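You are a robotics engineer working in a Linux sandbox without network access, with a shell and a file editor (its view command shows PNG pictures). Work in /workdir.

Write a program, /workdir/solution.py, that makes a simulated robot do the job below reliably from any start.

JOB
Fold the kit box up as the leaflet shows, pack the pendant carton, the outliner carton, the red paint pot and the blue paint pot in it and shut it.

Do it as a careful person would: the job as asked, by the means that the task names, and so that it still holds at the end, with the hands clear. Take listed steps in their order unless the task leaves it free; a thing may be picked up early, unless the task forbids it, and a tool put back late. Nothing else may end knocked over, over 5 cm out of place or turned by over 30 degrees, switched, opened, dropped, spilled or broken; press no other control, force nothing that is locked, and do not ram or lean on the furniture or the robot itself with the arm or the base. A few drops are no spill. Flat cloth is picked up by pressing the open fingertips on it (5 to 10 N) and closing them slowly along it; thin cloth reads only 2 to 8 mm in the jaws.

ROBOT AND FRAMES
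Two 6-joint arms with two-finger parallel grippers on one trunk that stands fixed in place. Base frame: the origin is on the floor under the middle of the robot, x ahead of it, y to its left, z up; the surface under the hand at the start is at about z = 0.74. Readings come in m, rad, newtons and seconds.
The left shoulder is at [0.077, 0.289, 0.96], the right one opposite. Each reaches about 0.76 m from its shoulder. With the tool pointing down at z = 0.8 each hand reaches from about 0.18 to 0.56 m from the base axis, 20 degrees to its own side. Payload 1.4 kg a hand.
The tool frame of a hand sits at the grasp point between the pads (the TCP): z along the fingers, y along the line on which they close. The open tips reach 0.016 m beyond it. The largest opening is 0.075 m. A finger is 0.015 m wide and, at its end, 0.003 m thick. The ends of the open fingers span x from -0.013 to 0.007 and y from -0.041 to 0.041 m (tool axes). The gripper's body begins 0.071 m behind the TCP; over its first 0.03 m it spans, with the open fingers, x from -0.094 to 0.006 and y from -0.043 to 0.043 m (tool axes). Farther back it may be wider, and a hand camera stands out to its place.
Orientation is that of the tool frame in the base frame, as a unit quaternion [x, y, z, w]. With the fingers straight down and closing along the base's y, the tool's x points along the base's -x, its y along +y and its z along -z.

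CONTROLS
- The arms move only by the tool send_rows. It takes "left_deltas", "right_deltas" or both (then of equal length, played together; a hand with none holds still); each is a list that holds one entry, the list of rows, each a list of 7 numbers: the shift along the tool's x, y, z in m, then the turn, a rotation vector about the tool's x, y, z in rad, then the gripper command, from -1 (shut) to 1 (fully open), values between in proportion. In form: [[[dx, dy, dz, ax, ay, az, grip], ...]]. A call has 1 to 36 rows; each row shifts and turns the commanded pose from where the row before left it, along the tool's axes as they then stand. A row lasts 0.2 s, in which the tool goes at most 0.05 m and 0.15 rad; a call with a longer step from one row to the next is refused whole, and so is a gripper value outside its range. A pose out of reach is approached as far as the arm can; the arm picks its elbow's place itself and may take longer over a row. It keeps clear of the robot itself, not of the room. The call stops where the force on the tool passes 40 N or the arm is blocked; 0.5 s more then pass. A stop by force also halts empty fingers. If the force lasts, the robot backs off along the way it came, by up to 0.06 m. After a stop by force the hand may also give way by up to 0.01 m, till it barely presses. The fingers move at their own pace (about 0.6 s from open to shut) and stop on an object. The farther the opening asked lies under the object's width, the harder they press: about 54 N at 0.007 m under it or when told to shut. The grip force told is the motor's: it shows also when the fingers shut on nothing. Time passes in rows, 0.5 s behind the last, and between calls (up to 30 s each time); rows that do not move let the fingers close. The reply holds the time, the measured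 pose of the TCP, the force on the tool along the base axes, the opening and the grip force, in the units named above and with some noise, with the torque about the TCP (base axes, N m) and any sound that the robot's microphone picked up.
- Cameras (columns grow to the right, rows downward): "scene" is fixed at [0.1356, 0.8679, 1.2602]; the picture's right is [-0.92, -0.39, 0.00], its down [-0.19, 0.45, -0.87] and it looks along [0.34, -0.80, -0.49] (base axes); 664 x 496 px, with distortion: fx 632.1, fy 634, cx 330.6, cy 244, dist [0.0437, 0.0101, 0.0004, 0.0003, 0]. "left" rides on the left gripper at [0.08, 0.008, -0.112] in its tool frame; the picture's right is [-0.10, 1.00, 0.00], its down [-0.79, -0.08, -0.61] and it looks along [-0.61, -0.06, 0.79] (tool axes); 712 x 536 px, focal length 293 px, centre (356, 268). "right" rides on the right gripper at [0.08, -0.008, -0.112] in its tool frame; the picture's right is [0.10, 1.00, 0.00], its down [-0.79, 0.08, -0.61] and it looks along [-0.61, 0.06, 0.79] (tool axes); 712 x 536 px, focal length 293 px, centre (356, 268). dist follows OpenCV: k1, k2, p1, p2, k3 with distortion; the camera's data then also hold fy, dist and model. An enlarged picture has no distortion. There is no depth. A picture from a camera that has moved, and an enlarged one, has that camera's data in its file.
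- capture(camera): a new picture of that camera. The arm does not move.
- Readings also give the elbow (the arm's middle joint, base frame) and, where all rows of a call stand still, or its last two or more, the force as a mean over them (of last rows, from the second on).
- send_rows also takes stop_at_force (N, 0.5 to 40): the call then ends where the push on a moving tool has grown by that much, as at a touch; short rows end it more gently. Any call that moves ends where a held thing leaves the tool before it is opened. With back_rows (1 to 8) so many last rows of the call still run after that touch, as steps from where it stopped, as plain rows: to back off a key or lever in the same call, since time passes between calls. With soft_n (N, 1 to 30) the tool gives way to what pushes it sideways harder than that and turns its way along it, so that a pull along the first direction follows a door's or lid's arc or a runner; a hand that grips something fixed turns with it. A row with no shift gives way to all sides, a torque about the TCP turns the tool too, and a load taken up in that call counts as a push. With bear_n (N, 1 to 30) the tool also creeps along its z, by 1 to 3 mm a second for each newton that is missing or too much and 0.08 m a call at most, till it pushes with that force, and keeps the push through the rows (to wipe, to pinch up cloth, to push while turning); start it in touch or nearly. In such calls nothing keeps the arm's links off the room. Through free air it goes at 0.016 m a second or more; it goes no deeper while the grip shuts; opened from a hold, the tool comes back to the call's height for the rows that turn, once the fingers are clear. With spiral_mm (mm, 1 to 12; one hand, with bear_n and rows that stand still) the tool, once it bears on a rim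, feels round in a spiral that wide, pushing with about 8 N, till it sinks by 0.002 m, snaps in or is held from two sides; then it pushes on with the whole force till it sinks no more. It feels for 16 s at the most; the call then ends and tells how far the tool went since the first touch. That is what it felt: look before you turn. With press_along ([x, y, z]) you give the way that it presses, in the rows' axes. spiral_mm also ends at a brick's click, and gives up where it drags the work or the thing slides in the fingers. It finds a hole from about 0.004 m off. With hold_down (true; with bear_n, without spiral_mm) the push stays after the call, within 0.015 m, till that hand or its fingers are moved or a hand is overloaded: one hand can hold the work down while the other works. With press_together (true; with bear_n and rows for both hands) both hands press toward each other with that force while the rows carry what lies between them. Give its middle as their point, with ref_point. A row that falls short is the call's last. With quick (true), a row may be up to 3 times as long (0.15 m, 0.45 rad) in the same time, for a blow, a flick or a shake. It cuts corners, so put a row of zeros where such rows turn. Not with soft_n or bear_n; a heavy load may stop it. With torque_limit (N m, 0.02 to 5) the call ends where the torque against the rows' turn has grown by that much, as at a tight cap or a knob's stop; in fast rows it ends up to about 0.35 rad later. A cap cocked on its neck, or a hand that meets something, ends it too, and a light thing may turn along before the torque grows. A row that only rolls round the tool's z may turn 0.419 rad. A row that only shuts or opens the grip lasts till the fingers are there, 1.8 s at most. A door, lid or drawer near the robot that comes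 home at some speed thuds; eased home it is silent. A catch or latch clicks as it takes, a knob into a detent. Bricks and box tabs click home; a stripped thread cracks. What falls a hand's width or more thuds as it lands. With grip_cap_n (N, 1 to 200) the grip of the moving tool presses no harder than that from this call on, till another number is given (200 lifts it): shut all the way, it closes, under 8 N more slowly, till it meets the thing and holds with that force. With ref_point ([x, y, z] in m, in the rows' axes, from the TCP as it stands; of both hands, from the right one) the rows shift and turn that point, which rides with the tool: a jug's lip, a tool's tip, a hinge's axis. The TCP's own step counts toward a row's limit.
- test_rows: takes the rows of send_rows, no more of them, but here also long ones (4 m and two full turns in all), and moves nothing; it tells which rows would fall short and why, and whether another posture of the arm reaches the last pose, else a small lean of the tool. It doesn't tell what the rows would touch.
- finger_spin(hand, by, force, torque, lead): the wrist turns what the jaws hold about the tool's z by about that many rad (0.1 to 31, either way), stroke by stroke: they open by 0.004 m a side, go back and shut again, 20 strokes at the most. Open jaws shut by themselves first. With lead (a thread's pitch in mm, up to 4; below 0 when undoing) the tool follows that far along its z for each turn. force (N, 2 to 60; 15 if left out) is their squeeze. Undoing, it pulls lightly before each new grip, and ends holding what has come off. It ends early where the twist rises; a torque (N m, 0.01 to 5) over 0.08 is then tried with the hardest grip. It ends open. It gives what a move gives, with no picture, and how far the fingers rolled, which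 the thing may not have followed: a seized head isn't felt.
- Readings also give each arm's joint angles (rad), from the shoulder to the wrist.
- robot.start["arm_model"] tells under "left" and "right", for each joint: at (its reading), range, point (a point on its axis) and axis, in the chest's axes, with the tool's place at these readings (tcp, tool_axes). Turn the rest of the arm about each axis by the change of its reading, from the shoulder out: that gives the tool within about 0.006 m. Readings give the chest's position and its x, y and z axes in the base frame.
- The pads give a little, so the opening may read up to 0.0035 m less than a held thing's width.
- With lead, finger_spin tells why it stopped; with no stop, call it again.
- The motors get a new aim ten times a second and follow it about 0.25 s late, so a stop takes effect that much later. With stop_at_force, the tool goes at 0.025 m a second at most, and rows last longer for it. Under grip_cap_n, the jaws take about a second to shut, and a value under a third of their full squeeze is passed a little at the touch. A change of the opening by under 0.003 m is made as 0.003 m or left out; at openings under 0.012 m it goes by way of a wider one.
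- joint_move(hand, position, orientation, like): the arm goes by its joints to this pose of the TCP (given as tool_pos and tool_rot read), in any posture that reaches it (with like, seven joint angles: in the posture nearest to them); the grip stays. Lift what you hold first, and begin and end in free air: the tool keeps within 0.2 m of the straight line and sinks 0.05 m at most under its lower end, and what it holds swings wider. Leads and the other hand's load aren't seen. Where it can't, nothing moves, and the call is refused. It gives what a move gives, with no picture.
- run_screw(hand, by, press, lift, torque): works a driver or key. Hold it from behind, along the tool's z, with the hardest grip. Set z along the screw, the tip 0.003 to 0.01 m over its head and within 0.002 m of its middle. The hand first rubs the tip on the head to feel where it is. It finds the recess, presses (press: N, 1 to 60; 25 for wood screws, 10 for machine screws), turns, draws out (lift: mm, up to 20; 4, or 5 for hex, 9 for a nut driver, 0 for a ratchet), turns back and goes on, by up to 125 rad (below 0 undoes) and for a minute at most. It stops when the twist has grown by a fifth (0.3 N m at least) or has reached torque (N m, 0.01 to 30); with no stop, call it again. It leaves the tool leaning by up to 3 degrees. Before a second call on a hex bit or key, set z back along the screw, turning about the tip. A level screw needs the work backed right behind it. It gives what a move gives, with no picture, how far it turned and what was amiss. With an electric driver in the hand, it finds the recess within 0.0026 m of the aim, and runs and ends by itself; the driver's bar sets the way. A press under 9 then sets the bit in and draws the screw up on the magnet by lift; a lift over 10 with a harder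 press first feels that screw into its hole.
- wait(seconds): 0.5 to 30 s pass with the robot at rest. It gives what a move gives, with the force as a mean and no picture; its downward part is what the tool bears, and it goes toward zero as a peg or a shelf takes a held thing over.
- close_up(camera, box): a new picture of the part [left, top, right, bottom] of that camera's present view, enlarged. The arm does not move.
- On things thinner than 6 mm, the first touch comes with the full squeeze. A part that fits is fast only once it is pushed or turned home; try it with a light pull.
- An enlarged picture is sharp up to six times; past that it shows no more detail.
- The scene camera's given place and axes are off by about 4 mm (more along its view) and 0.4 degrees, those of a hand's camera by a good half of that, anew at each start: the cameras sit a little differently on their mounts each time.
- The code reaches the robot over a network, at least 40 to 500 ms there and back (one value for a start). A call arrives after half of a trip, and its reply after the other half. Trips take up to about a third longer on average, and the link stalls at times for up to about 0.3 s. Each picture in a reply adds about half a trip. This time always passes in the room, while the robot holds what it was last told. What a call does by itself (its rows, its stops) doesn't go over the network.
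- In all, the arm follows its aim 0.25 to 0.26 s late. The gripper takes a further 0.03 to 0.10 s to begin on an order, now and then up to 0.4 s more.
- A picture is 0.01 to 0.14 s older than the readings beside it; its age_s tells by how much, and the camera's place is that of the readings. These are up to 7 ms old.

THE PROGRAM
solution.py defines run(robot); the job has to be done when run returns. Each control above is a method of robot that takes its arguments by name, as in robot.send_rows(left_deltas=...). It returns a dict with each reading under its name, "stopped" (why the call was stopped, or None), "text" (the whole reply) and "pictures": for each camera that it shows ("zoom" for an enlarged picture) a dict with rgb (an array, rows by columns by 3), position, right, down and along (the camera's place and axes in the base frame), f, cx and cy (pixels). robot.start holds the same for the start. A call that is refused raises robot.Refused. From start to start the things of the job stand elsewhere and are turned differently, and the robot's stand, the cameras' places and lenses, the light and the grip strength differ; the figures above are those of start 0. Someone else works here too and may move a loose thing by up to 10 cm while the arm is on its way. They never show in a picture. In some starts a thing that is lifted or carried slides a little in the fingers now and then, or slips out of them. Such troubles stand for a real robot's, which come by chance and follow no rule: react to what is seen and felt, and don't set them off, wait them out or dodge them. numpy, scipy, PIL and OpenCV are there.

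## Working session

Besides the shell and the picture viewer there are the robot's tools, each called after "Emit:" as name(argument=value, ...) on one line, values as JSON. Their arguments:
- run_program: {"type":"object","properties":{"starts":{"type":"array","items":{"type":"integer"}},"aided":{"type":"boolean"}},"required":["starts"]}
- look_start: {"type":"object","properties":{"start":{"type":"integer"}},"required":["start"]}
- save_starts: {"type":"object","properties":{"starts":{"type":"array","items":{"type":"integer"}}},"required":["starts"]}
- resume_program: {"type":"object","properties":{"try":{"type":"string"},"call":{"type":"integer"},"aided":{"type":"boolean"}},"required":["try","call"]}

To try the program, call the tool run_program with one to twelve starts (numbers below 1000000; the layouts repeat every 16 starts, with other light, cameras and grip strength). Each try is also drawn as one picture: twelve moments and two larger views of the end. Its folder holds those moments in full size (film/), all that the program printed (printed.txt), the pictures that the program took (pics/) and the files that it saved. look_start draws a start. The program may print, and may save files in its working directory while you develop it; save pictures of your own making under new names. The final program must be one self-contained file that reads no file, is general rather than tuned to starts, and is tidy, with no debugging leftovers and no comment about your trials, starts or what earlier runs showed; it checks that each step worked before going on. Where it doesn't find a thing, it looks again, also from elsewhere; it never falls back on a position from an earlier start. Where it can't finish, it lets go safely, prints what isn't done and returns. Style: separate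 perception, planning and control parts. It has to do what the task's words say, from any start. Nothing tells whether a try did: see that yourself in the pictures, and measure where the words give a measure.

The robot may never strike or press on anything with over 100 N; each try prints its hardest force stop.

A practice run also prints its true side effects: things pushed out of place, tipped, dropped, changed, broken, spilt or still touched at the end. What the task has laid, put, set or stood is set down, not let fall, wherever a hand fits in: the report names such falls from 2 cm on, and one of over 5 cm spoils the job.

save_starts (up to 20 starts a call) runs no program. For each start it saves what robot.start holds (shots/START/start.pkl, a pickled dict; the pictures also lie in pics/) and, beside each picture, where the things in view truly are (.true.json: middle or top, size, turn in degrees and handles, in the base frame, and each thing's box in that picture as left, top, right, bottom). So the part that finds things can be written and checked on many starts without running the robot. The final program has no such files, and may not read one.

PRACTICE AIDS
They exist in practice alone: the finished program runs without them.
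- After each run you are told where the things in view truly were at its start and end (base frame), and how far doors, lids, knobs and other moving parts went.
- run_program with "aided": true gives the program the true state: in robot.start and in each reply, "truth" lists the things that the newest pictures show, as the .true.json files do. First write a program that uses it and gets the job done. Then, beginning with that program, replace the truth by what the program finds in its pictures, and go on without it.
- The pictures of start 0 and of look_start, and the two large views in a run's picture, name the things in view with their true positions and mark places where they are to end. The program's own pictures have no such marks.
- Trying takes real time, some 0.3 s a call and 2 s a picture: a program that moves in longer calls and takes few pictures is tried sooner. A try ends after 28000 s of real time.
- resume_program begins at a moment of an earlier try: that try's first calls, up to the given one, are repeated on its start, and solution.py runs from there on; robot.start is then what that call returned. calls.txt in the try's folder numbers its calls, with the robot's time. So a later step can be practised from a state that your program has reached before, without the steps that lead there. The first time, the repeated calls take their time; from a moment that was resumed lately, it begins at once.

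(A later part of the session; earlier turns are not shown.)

Emit:
run_program(starts=[9,3,14], aided=true)

```text
start 9: the program ran to its end; ended at 216 s after 116 calls; force stops 0; side effects: none; picture: runs/047_start9/film.png
truly, at the start (base frame, m): kit box middle [0.352, 0.036, 0.741], turned 2.0 degrees; pendant carton middle [0.513, -0.124, 0.75], turned -108.0 degrees; kit box inside top [0.352, 0.038, 0.743], turned 2.0 degrees; outliner carton middle [0.46, -0.248, 0.75], turned 120.0 degrees; red paint pot middle [0.482, -0.34, 0.752], turned 46.0 degrees; blue paint pot middle [0.301, -0.224, 0.752], turned -71.0 degrees; kit box left side middle [0.249, 0.033, 0.741], turned to -0.0 degrees (shut 90.0, open 0.0); kit box left front ear middle [0.252, -0.075, 0.741], turned to -0.0 degrees (shut 90.0, open 0.0); kit box front wall middle [0.355, -0.072, 0.741], turned to -0.0 degrees (shut 90.0, open 0.0); kit box left back ear middle [0.246, 0.14, 0.741], turned to 0.0 degrees (shut 90.0, open 0.0); kit box back wall middle [0.348, 0.144, 0.741], turned to -0.0 degrees (shut 90.0, open 0.0); kit box wall top middle [0.356, -0.102, 0.741], turned to -0.0 degrees (shut 90.0, open 0.0); kit box inner wall middle [0.357, -0.132, 0.741], turned to -0.0 degrees (shut 90.0, open 0.0); kit box right side middle [0.455, 0.039, 0.741], turned to -0.0 degrees (shut 90.0, open 0.0); kit box right front ear middle [0.458, -0.068, 0.741], turned to -0.0 degrees (shut 90.0, open 0.0); kit box right back ear middle [0.451, 0.147, 0.741], turned to 0.0 degrees (shut 90.0, open 0.0)
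truly, at the end (base frame, m): kit box middle [0.345, 0.031, 0.741], turned 5.0 degrees; pendant carton middle [0.513, -0.124, 0.75], turned -108.0 degrees; kit box inside top [0.345, 0.033, 0.743], turned 5.0 degrees; outliner carton middle [0.46, -0.248, 0.75], turned 120.0 degrees; red paint pot middle [0.482, -0.34, 0.752], turned 46.0 degrees; blue paint pot middle [0.301, -0.224, 0.752], turned -71.0 degrees; kit box lid flap middle [0.32, 0.34, 0.742], turned to 0.0 degrees (shut 90.0, open 0.0); kit box left lid wing middle [0.236, 0.238, 0.742], turned to -0.0 degrees (shut 90.0, open 0.0); kit box lid middle [0.328, 0.242, 0.742], turned to -0.1 degrees (shut 90.0, open 0.0); kit box right lid wing middle [0.42, 0.253, 0.742], turned to 0.1 degrees (shut 90.0, open 0.0); kit box left back ear middle [0.234, 0.13, 0.742], turned to 0.1 degrees (shut 90.0, open 0.0); kit box back wall middle [0.337, 0.139, 0.742], turned to 0.1 degrees (shut 90.0, open 0.0); kit box inner wall middle [0.359, -0.136, 0.742], turned to -0.0 degrees (shut 90.0, open 0.0); kit box left front ear middle [0.252, -0.084, 0.742], turned to 0.2 degrees (shut 90.0, open 0.0); kit box wall top middle [0.357, -0.106, 0.742], turned to -0.1 degrees (shut 90.0, open 0.0); kit box right back ear middle [0.434, 0.147, 0.757], turned to 0.1 degrees (shut 90.0, open 0.0)
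truly, parts that move: kit box left side turns from 90 (shut) to 0 (open) degrees: -0 at the start, -0 to -0 on the way, 0 at the end; kit box left front ear turns from 90 (shut) to 0 (open) degrees: -0 at the start, -0 to 0.2 on the way, 0.2 at the end; kit box front wall turns from 90 (shut) to 0 (open) degrees: -0 at the start, -0 to 0.6 on the way, 0.6 at the end; kit box left back ear turns from 90 (shut) to 0 (open) degrees: 0 at the start, 0 to 0.1 on the way, 0.1 at the end; kit box back wall turns from 90 (shut) to 0 (open) degrees: -0 at the start, -0 to 0.3 on the way, 0.1 at the end; kit box wall top turns from 90 (shut) to 0 (open) degrees: -0 at the start, -0.1 to -0 on the way, -0.1 at the end; kit box inner wall turns from 90 (shut) to 0 (open) degrees: -0 at the start, -0 to -0 on the way, -0 at the end; kit box right side turns from 90 (shut) to 0 (open) degrees: -0 at the start, -0 to 68 on the way, 34.9 at the end
.9 z 0.9 free out 63.1 z 7.4 slid -0 F [ 6 -2 21] 96% 10
    r18 read 19.3 true 18.9 w53.5 f11.2 anchor out 9.8 z 1.6 free out 60.5 z 18.9 slid -0 F [ 8  1 20] 92% 22
    r30 read 30.5 true 30.2 w52.8 f7.9 anchor out 10.9 z 1.7 free out 56.5 z 28.3 slid -1 F [ 8 -2 20] 92% 34
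    r0 read 1.7 true 0.8 w54.4 f0.1 anchor out 8.8 z 1.2 free out 63.1 z 1.9 slid 0 F [ 6 -2 22] 93% 16
    r0 read 2.1 true 1.4 w53.1 f8.2 anchor out 9.3 z 1.6 free out 62.3 z 2.9 slid -0 F [ 6 -2 21] 95% 16
    r10 read 11.2 true 10.8 w52.7 f6.5 anchor out 9.3 z 2.5 free out 61.0 z 12.3 slid -1 F [ 7  0 21] 91% 26
    r20 read 21.0 true 20.8 w50.2 f9.5 anchor out 11.6 z 3.1 free out 58.5 z 21.0 slid -1 F [ 6  0 19] 88% 36
    r30 read 30.4 true 30.2 w49.7 f7.5 anchor out 12.7 z 2.3 free out 55.7 z 27.3 slid -2 F [ 9 -1 19] 92% 46
    r0 read 1.9 true 1.4 w49.1 f9.0 anchor out 11.5 z 2.2 free out 60.6 z 3.3 slid -1 F [ 6 -3 23] 96% 23
    r10 read 11.2 true 10.9 w48.5 f5.6 anchor out 11.4 z 3.3 free out 59.0 z 12.4 slid -1 F [ 7 -1 21] 96% 34
    r20 read 20.6 true 20.7 w47.4 f6.9 anchor out 11.8 z 4.8 free out 56.1 z 21.6 slid -1 F [ 6 -2 20] 88% 44
    r30 read 30.2 true 30.3 w47.1 f5.1 anchor out 12.7 z 3.5 free out 53.3 z 27.3 slid -2 F [ 8 -1 20] 91% 54
  box [351  32] 4 [ 1 -1] s+=28/27 | 96 97 96 95 98 98 82[0] 95 97
  lever left [65 50] -1 10 30 0.96
    r0 read 0.3 true -0.3 w66.2 f0.1 anchor out 2.1 z 1.6 free out 68.3 z 1.2 slid -1 F [-1  2 22] 95% 27
    r0 read 0.5 true 0.1 w56.3 f7.6 anchor out 2.2 z 2.4 free out 58.5 z 2.5 slid -1 F [ 6 -2 22] 95% 28
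    r10 read 9.8 true 9.6 w54.5 f5.8 anchor out 2.4 z 2.9 free out 56.2 z 12.0 slid -1 F [ 6 -1 22] 96% 39
    r20 read 19.2 true 19.5 w51.3 f5.9 anchor out 4.9 z 2.5 free out 53.3 z 19.6 slid -1 F [ 7 -3 21] 95% 51
    r30 read 29.0 true 29.1 w48.2 f6.3 anchor out 6.6 z 3.8 free out 48.7 z 27.3 slid -1 F [ 7  0 21] 95% 61
    r0 read 0.8 true 0.6 w48.9 f11.3 anchor out 6.4 z 2.7 free out 55.3 z 3.3 slid -1 F [ 7 -1 22] 98% 34
    r10 read 10.6 true 10.5 w45.0 f8.8 anchor out 7.9 z 3.6 free out 52.2 z 11.8 slid -2 F [ 7 -2 21] 93% 47
    r20 read 20.1 true 20.5 w41.4 f6.4 anchor out 11.7 z 3.3 free out 50.5 z 17.8 slid -2 F [ 7  0 20] 95% 57
    r30 read 30.3 true 30.5 w40.2 f8.5 anchor out 10.8 z 5.4 free out 45.4 z 25.9 slid -1 F [ 7 -1 20] 95% 68
  box [346  31] 5 [1 0] s+=36/35 | 87[0] 95 95
== folding the side+ (call 115, t 208, real 126)
end call 116 t 216

start 3: the program ran to its end; ended at 209 s after 98 calls; force stops 1, the hardest at 40 N; side effects: kit box is still touched; picture: runs/047_start3/film.png
truly, at the start (base frame, m): kit box middle [0.476, 0.111, 0.741], turned 11.0 degrees; pendant carton middle [0.465, -0.229, 0.75], turned 135.0 degrees; kit box inside top [0.475, 0.112, 0.743], turned 11.0 degrees; outliner carton middle [0.503, -0.137, 0.75], turned 15.0 degrees; red paint pot middle [0.488, -0.309, 0.752], turned -92.0 degrees; blue paint pot middle [0.64, -0.234, 0.752], turned -90.0 degrees; kit box left side middle [0.374, 0.092, 0.741], turned to -0.0 degrees (shut 90.0, open 0.0); kit box left front ear middle [0.394, -0.014, 0.741], turned to -0.0 degrees (shut 90.0, open 0.0); kit box left back ear middle [0.354, 0.197, 0.741], turned to 0.0 degrees (shut 90.0, open 0.0); kit box front wall middle [0.496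, 0.004, 0.741], turned to -0.0 degrees (shut 90.0, open 0.0); kit box wall top middle [0.501, -0.025, 0.741], turned to -0.0 degrees (shut 90.0, open 0.0); kit box inner wall middle [0.507, -0.054, 0.741], turned to -0.0 degrees (shut 90.0, open 0.0); kit box back wall middle [0.455, 0.217, 0.741], turned to -0.0 degrees (shut 90.0, open 0.0); kit box left lid wing middle [0.345, 0.304, 0.741], turned to 0.0 degrees (shut 90.0, open 0.0); kit box right side middle [0.577, 0.13, 0.741], turned to -0.0 degrees (shut 90.0, open 0.0); kit box lid middle [0.436, 0.318, 0.741], turned to 0.0 degrees (shut 90.0, open 0.0)
truly, at the end (base frame, m): kit box middle [0.481, 0.111, 0.741], turned 11.0 degrees; pendant carton middle [0.465, -0.229, 0.75], turned 135.0 degrees; kit box inside top [0.48, 0.113, 0.743], turned 11.0 degrees; outliner carton middle [0.503, -0.137, 0.75], turned 15.0 degrees; red paint pot middle [0.488, -0.309, 0.752], turned -92.0 degrees; kit box left side middle [0.383, 0.092, 0.755], turned to 29.8 degrees (shut 90.0, open 0.0); kit box left back ear middle [0.363, 0.198, 0.755], turned to 0.1 degrees (shut 90.0, open 0.0); kit box back wall middle [0.461, 0.217, 0.742], turned to 0.1 degrees (shut 90.0, open 0.0); kit box left front ear middle [0.403, -0.013, 0.755], turned to -0.0 degrees (shut 90.0, open 0.0); kit box left lid wing middle [0.35, 0.304, 0.742], turned to 0.0 degrees (shut 90.0, open 0.0); kit box front wall middle [0.501, 0.004, 0.742], turned to 0.6 degrees (shut 90.0, open 0.0); kit box lid middle [0.441, 0.318, 0.742], turned to -0.1 degrees (shut 90.0, open 0.0); kit box right side middle [0.582, 0.13, 0.742], turned to 0.0 degrees (shut 90.0, open 0.0); kit box right back ear middle [0.562, 0.236, 0.742], turned to 0.1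 degrees (shut 90.0, open 0.0); kit box wall top middle [0.507, -0.025, 0.742], turned to -0.1 degrees (shut 90.0, open 0.0); kit box inner wall middle [0.512, -0.054, 0.742], turned to -0.1 degrees (shut 90.0, open 0.0)
truly, parts that move: kit box left side turns from 90 (shut) to 0 (open) degrees: -0 at the start, -0 to 59.2 on the way, 29.8 at the end; kit box left front ear turns from 90 (shut) to 0 (open) degrees: -0 at the start, -0 to -0 on the way, -0 at the end; kit box left back ear turns from 90 (shut) to 0 (open) degrees: 0 at the start, 0 to 0.1 on the way, 0.1 at the end; kit box front wall turns from 90 (shut) to 0 (open) degrees: -0 at the start, -0 to 0.6 on the way, 0.6 at the end; kit box wall top turns from 90 (shut) to 0 (open) degrees: -0 at the start, -0.1 to -0 on the way, -0.1 at the end; kit box inner wall turns from 90 (shut) to 0 (open) degrees: -0 at the start, -0.1 to -0 on the way, -0.1 at the end; kit box back wall turns from 90 (shut) to 0 (open) degrees: -0 at the start, -0 to 0.4 on the way, 0.1 at the end; kit box left lid wing turns from 90 (shut) to 0 (open) degrees: 0 at the start, 0 to 0 on the way, 0 at the end
t 0.6 z 3.6 free out 75.0 z -0.7 slid 0 F [ 6 -1 22] 99% 0
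    r-6 read -3.0 true -3.2 w60.1 f10.2 anchor out 4.4 z 2.2 free out 64.4 z -1.1 slid 1 F [-3  0 26] 98% 0
    r6 read 7.8 true 7.7 w59.6 f8.1 anchor out 4.7 z 2.2 free out 63.7 z 10.1 slid 0 F [-8 -1 25] 95% 12
    r18 read 19.7 true 19.7 w56.6 f9.3 anchor out 7.1 z 2.8 free out 60.3 z 21.9 slid 1 F [-7  0 25] 94% 25
    r30 read 32.0 true 31.9 w52.9 f6.8 anchor out 9.6 z 4.5 free out 54.5 z 32.5 slid 0 F [-6 -1 25] 92% 37
    r0 read 2.1 true 1.7 w53.6 f0.0 anchor out 9.6 z 1.9 free out 63.2 z 3.5 slid 0 F [-6 -2 26] 100% 17
    r0 read 2.3 true 1.9 w53.1 f14.3 anchor out 9.9 z 1.9 free out 63.0 z 3.6 slid -0 F [-6 -3 26] 98% 17
    r10 read 12.6 true 12.2 w51.1 f11.8 anchor out 11.8 z 2.3 free out 61.7 z 13.1 slid -0 F [-7  0 26] 100% 28
    r20 read 23.0 true 22.9 w50.5 f8.5 anchor out 11.5 z 3.7 free out 58.0 z 23.3 slid 0 F [-8 -1 26] 98% 39
    r30 read 32.6 true 32.2 w50.0 f4.5 anchor out 11.2 z 5.0 free out 53.5 z 31.6 slid -0 F [-11   0  26] 96% 49
    r0 read 2.5 true 2.2 w48.9 f12.2 anchor out 13.2 z 2.2 free out 62.1 z 4.1 slid -0 F [-7 -1 26] 94% 22
    r10 read 13.1 true 12.7 w48.6 f10.7 anchor out 13.4 z 2.4 free out 60.8 z 13.1 slid -1 F [-8 -1 26] 95% 32
    r20 read 22.9 true 22.7 w48.3 f8.6 anchor out 12.9 z 3.7 free out 57.5 z 22.4 slid 0 F [-9  0 25] 98% 42
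    r30 read 32.9 true 32.6 w48.0 f7.8 anchor out 12.7 z 4.6 free out 53.2 z 30.4 slid -0 F [-10  -1  26] 85% 52
  box [479 111] 11 [2 1] s-=25/25 | 99 96 89 96 98 94 96[1] 100 97
  lever left [-66  50] 1 0 30 0.98
    r0 read -0.2 true -0.2 w67.9 f0.0 anchor out 1.2 z 2.8 free out 69.1 z 2.6 slid -1 F [ 1  0 21] 94% 25
    r0 read 0.1 true 0.3 w58.2 f14.9 anchor out 2.0 z 2.5 free out 60.2 z 2.8 slid -1 F [-4 -1 24] 95% 26
    r10 read 10.3 true 10.3 w52.4 f8.0 anchor out 5.6 z 3.0 free out 57.1 z 12.3 slid -1 F [-5  0 25] 93% 38
    r20 read 21.2 true 21.3 w48.9 f8.4 anchor out 7.9 z 4.0 free out 53.4 z 21.8 slid -1 F [-7  1 26] 95% 50
STOP 96 stopped in row 4 (left hand): the force on the tool passed its limit at 40 N (the readings
Trying again: the left arm did not get through: stopped in row 4 (left hand): the force on the tool passed its limit at 40 N (the readings are from after the stop); the commanded pose is now the measured one
TROUBLE the left hand cannot reach where it has to go
parking the left hand cannot reach where it has to go
end call 98 t 209

start 14: the program ran to its end; ended at 243 s after 120 calls; force stops 0; side effects: none; picture: runs/047_start14/film.png
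truly, at the start (base frame, m): kit box middle [0.343, 0.113, 0.741], turned -29.0 degrees; pendant carton middle [0.319, -0.325, 0.75], turned 14.0 degrees; kit box inside top [0.344, 0.114, 0.743], turned -29.0 degrees; outliner carton middle [0.483, -0.174, 0.75], turned 30.0 degrees; red paint pot middle [0.24, -0.16, 0.752], turned -21.0 degrees; blue paint pot middle [0.243, -0.253, 0.752], turned -8.0 degrees; kit box front wall middle [0.29, 0.018, 0.741], turned to -0.0 degrees (shut 90.0, open 0.0); kit box wall top middle [0.275, -0.008, 0.741], turned to -0.0 degrees (shut 90.0, open 0.0); kit box left front ear middle [0.2, 0.069, 0.741], turned to -0.0 degrees (shut 90.0, open 0.0); kit box inner wall middle [0.261, -0.034, 0.741], turned to -0.0 degrees (shut 90.0, open 0.0); kit box left side middle [0.253, 0.163, 0.741], turned to -0.0 degrees (shut 90.0, open 0.0); kit box right front ear middle [0.38, -0.031, 0.741], turned to -0.0 degrees (shut 90.0, open 0.0); kit box right side middle [0.433, 0.062, 0.741], turned to -0.0 degrees (shut 90.0, open 0.0); kit box back wall middle [0.396, 0.207, 0.741], turned to -0.0 degrees (shut 90.0, open 0.0); kit box left back ear middle [0.306, 0.257, 0.741], turned to 0.0 degrees (shut 90.0, open 0.0); kit box right back ear middle [0.485, 0.156, 0.741], turned to 0.0 degrees (shut 90.0, open 0.0)
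truly, at the end (base frame, m): kit box middle [0.339, 0.117, 0.741], turned -30.0 degrees; pendant carton middle [0.319, -0.325, 0.75], turned 14.0 degrees; kit box inside top [0.34, 0.118, 0.743], turned -30.0 degrees; outliner carton middle [0.483, -0.174, 0.75], turned 30.0 degrees; red paint pot middle [0.24, -0.16, 0.752], turned -21.0 degrees; blue paint pot middle [0.243, -0.253, 0.752], turned -8.0 degrees; kit box left back ear middle [0.304, 0.261, 0.742], turned to 0.0 degrees (shut 90.0, open 0.0); kit box left lid wing middle [0.367, 0.349, 0.742], turned to -0.0 degrees (shut 90.0, open 0.0); kit box left side middle [0.25, 0.169, 0.742], turned to 0.0 degrees (shut 90.0, open 0.0); kit box back wall middle [0.394, 0.21, 0.742], turned to 0.0 degrees (shut 90.0, open 0.0); kit box lid middle [0.445, 0.299, 0.742], turned to -0.1 degrees (shut 90.0, open 0.0); kit box lid flap middle [0.495, 0.384, 0.742], turned to -0.0 degrees (shut 90.0, open 0.0); kit box left front ear middle [0.196, 0.076, 0.742], turned to 0.1 degrees (shut 90.0, open 0.0); kit box right back ear middle [0.476, 0.161, 0.76], turned to 0.0 degrees (shut 90.0, open 0.0); kit box right lid wing middle [0.527, 0.255, 0.742], turned to 0.0 degrees (shut 90.0, open 0.0); kit box inner wall middle [0.254, -0.028, 0.742], turned to -0.0 degrees (shut 90.0, open 0.0)
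truly, parts that move: kit box front wall turns from 90 (shut) to 0 (open) degrees: -0 at the start, -0 to 0.4 on the way, 0.2 at the end; kit box wall top turns from 90 (shut) to 0 (open) degrees: -0 at the start, -0 to -0 on the way, -0 at the end; kit box left front ear turns from 90 (shut) to 0 (open) degrees: -0 at the start, -0 to 0.1 on the way, 0.1 at the end; kit box inner wall turns from 90 (shut) to 0 (open) degrees: -0 at the start, -0 to -0 on the way, -0 at the end; kit box left side turns from 90 (shut) to 0 (open) degrees: -0 at the start, -0 to -0 on the way, 0 at the end; kit box right front ear turns from 90 (shut) to 0 (open) degrees: -0 at the start, -0 to -0 on the way, 0 at the end; kit box right side turns from 90 (shut) to 0 (open) degrees: -0 at the start, -0 to 78.5 on the way, 44.4 at the end; kit box back wall turns from 90 (shut) to 0 (open) degrees: -0 at the start, -0 to 0.1 on the way, 0 at the end
he side+ (call 31, t 66, real 37)
  lever right [ 66 -50] 1 0 42 1.30
    r-6 read -2.7 true -2.7 w73.3 f0.1 anchor out -2.1 z 1.4 free out 71.1 z -2.1 slid 0 F [-7 -2 26] 97% 0
    r-6 read -2.7 true -2.9 w64.9 f7.4 anchor out -1.5 z 1.1 free out 63.3 z -2.1 slid 0 F [ 6  4 22] 94% 0
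    r10 read 9.8 true 9.5 w62.6 f11.2 anchor out -0.1 z 1.4 free out 61.6 z 11.7 slid -0 F [ 7  2 21] 93% 15
    r26 read 24.8 true 24.8 w58.0 f5.0 anchor out 3.4 z 2.5 free out 56.1 z 26.9 slid -1 F [ 6 -1 20] 91% 31
    r42 read 40.8 true 41.0 w44.5 f0.0 anchor out 2.9 z 5.3 free out 36.5 z 34.6 slid -0 F [ 2 -6 25] 93% 11
  box [344 112] -29 [0 0] s+=11/11 | 96 93 95 96 96 98 97[0] 98 98
  lever right [ 66 -50] 1 0 42 1.30
    r0 read -0.2 true -0.1 w71.6 f0.1 anchor out -1.0 z 2.6 free out 70.6 z 2.4 slid -0 F [-2 -8 18] 96% 11
    r0 read -0.4 true -0.3 w61.3 f9.4 anchor out 1.2 z 1.7 free out 62.5 z 1.4 slid -1 F [ 6  2 20] 97% 12
    r14 read 13.6 true 13.6 w55.6 f9.8 anchor out 6.5 z 2.2 free out 60.6 z 15.3 slid -2 F [ 7  3 22] 96% 27
    r28 read 27.4 true 27.8 w51.7 f5.2 anchor out 9.4 z 4.5 free out 55.1 z 28.6 slid -2 F [ 6  0 25] 96% 40
    r42 read 41.6 true 42.0 w48.9 f8.0 anchor out 10.8 z 5.9 free out 47.2 z 38.7 slid -2 F [ 3 -6 26] 100% 53
    r0 read 0.6 true 0.6 w54.2 f0.2 anchor out 11.0 z 1.1 free out 65.2 z 1.6 slid -2 F [ 7  1 21] 93% 21
    r0 read 0.3 true 0.4 w49.1 f7.9 anchor out 11.8 z 1.2 free out 60.9 z 1.5 slid -2 F [ 0 -7 20] 95% 22
    r14 read 14.7 true 14.9 w48.1 f7.7 anchor out 12.3 z 2.7 free out 58.8 z 15.1 slid -2 F [ 8  1 21] 92% 36
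    r28 read 27.9 true 28.5 w47.7 f6.2 anchor out 11.4 z 5.0 free out 53.3 z 27.8 slid -2 F [ 3 -4 26] 92% 50
    r42 read 41.6 true 42.0 w47.0 f9.0 anchor out 10.5 z 5.7 free out 45.5 z 37.2 slid -2 F [ 2 -6 27] 92% 63
  box [341 115] -30 [ 1 -1] s+=29/30 | 97[0] 95 96
  lever right [ 65 -50] 1 0 42 1.30
    r0 read 0.3 true 0.1 w65.7 f0.1 anchor out -2.7 z 1.3 free out 63.0 z 1.5 slid -1 F [-2 -6 22] 99% 30
    r0 read 0.5 true 0.4 w58.2 f10.4 anchor out -2.6 z 1.4 free out 55.6 z 1.7 slid -1 F [ 3 -2 22] 100% 31
    r14 read 13.5 true 13.6 w51.4 f5.5 anchor out 0.2 z 2.3 free out 50.2 z 14.4 slid -1 F [ 6  2 21] 100% 51
    r28 read 27.4 true 27.8 w40.5 f0.0 anchor out 1.4 z 2.9 free out 37.2 z 21.8 slid -1 F [ 3 -3 27] 88% 78
  box [340 117] -30 [1 0] s+=45/44 | 98[1] 96 95
== folding the side+ (call 119, t 234, real 141)
end call 120 t 242
```

```bash
cd /workdir; ls; wc -l src/*.py dev/aid.py; cat mk.sh
```

```text
bak
dev
dry.py
mk.sh
mont.py
ortho.py
pics
runs
shots
sim.py
solution.py
src
start0
t
v.sh
    92 src/a_geometry.py
   352 src/b_models.py
   517 src/c_perception.py
   666 src/d_planning.py
   562 src/e_control.py
   216 src/f_job.py
   119 dev/aid.py
  2524 total
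#!/bin/bash
# mk.sh 'python overrides' [run task] : build a dev solution.py; with run+task, embed that state for resume_program
cd /workdir; cat src/[a-f]_*.py dev/aid.py > solution.py
python3 - "$2" "$3" >> solution.py <<'E'
import sys,pickle,base64,glob
if sys.argv[1]:
    d=glob.glob(f'/workdir/runs/{sys.argv[1]}*')[0];D=pickle.load(open(d+'/data.pkl','rb'));k=[k for k in D['marks'] if sys.argv[2] in k][0];S={**D['marks'][k],'start':D['start']}
    print("STATE=__import__('pickle').loads(__import__('base64').b64decode(%r))"%base64.b64encode(pickle.dumps(S)))
    print('resume',d.split('/')[-1],k,'call',S['n'],file=sys.stderr)
E
echo "$1" >> solution.py; python3 -c "import ast;ast.parse(open('solution.py').read())"
```

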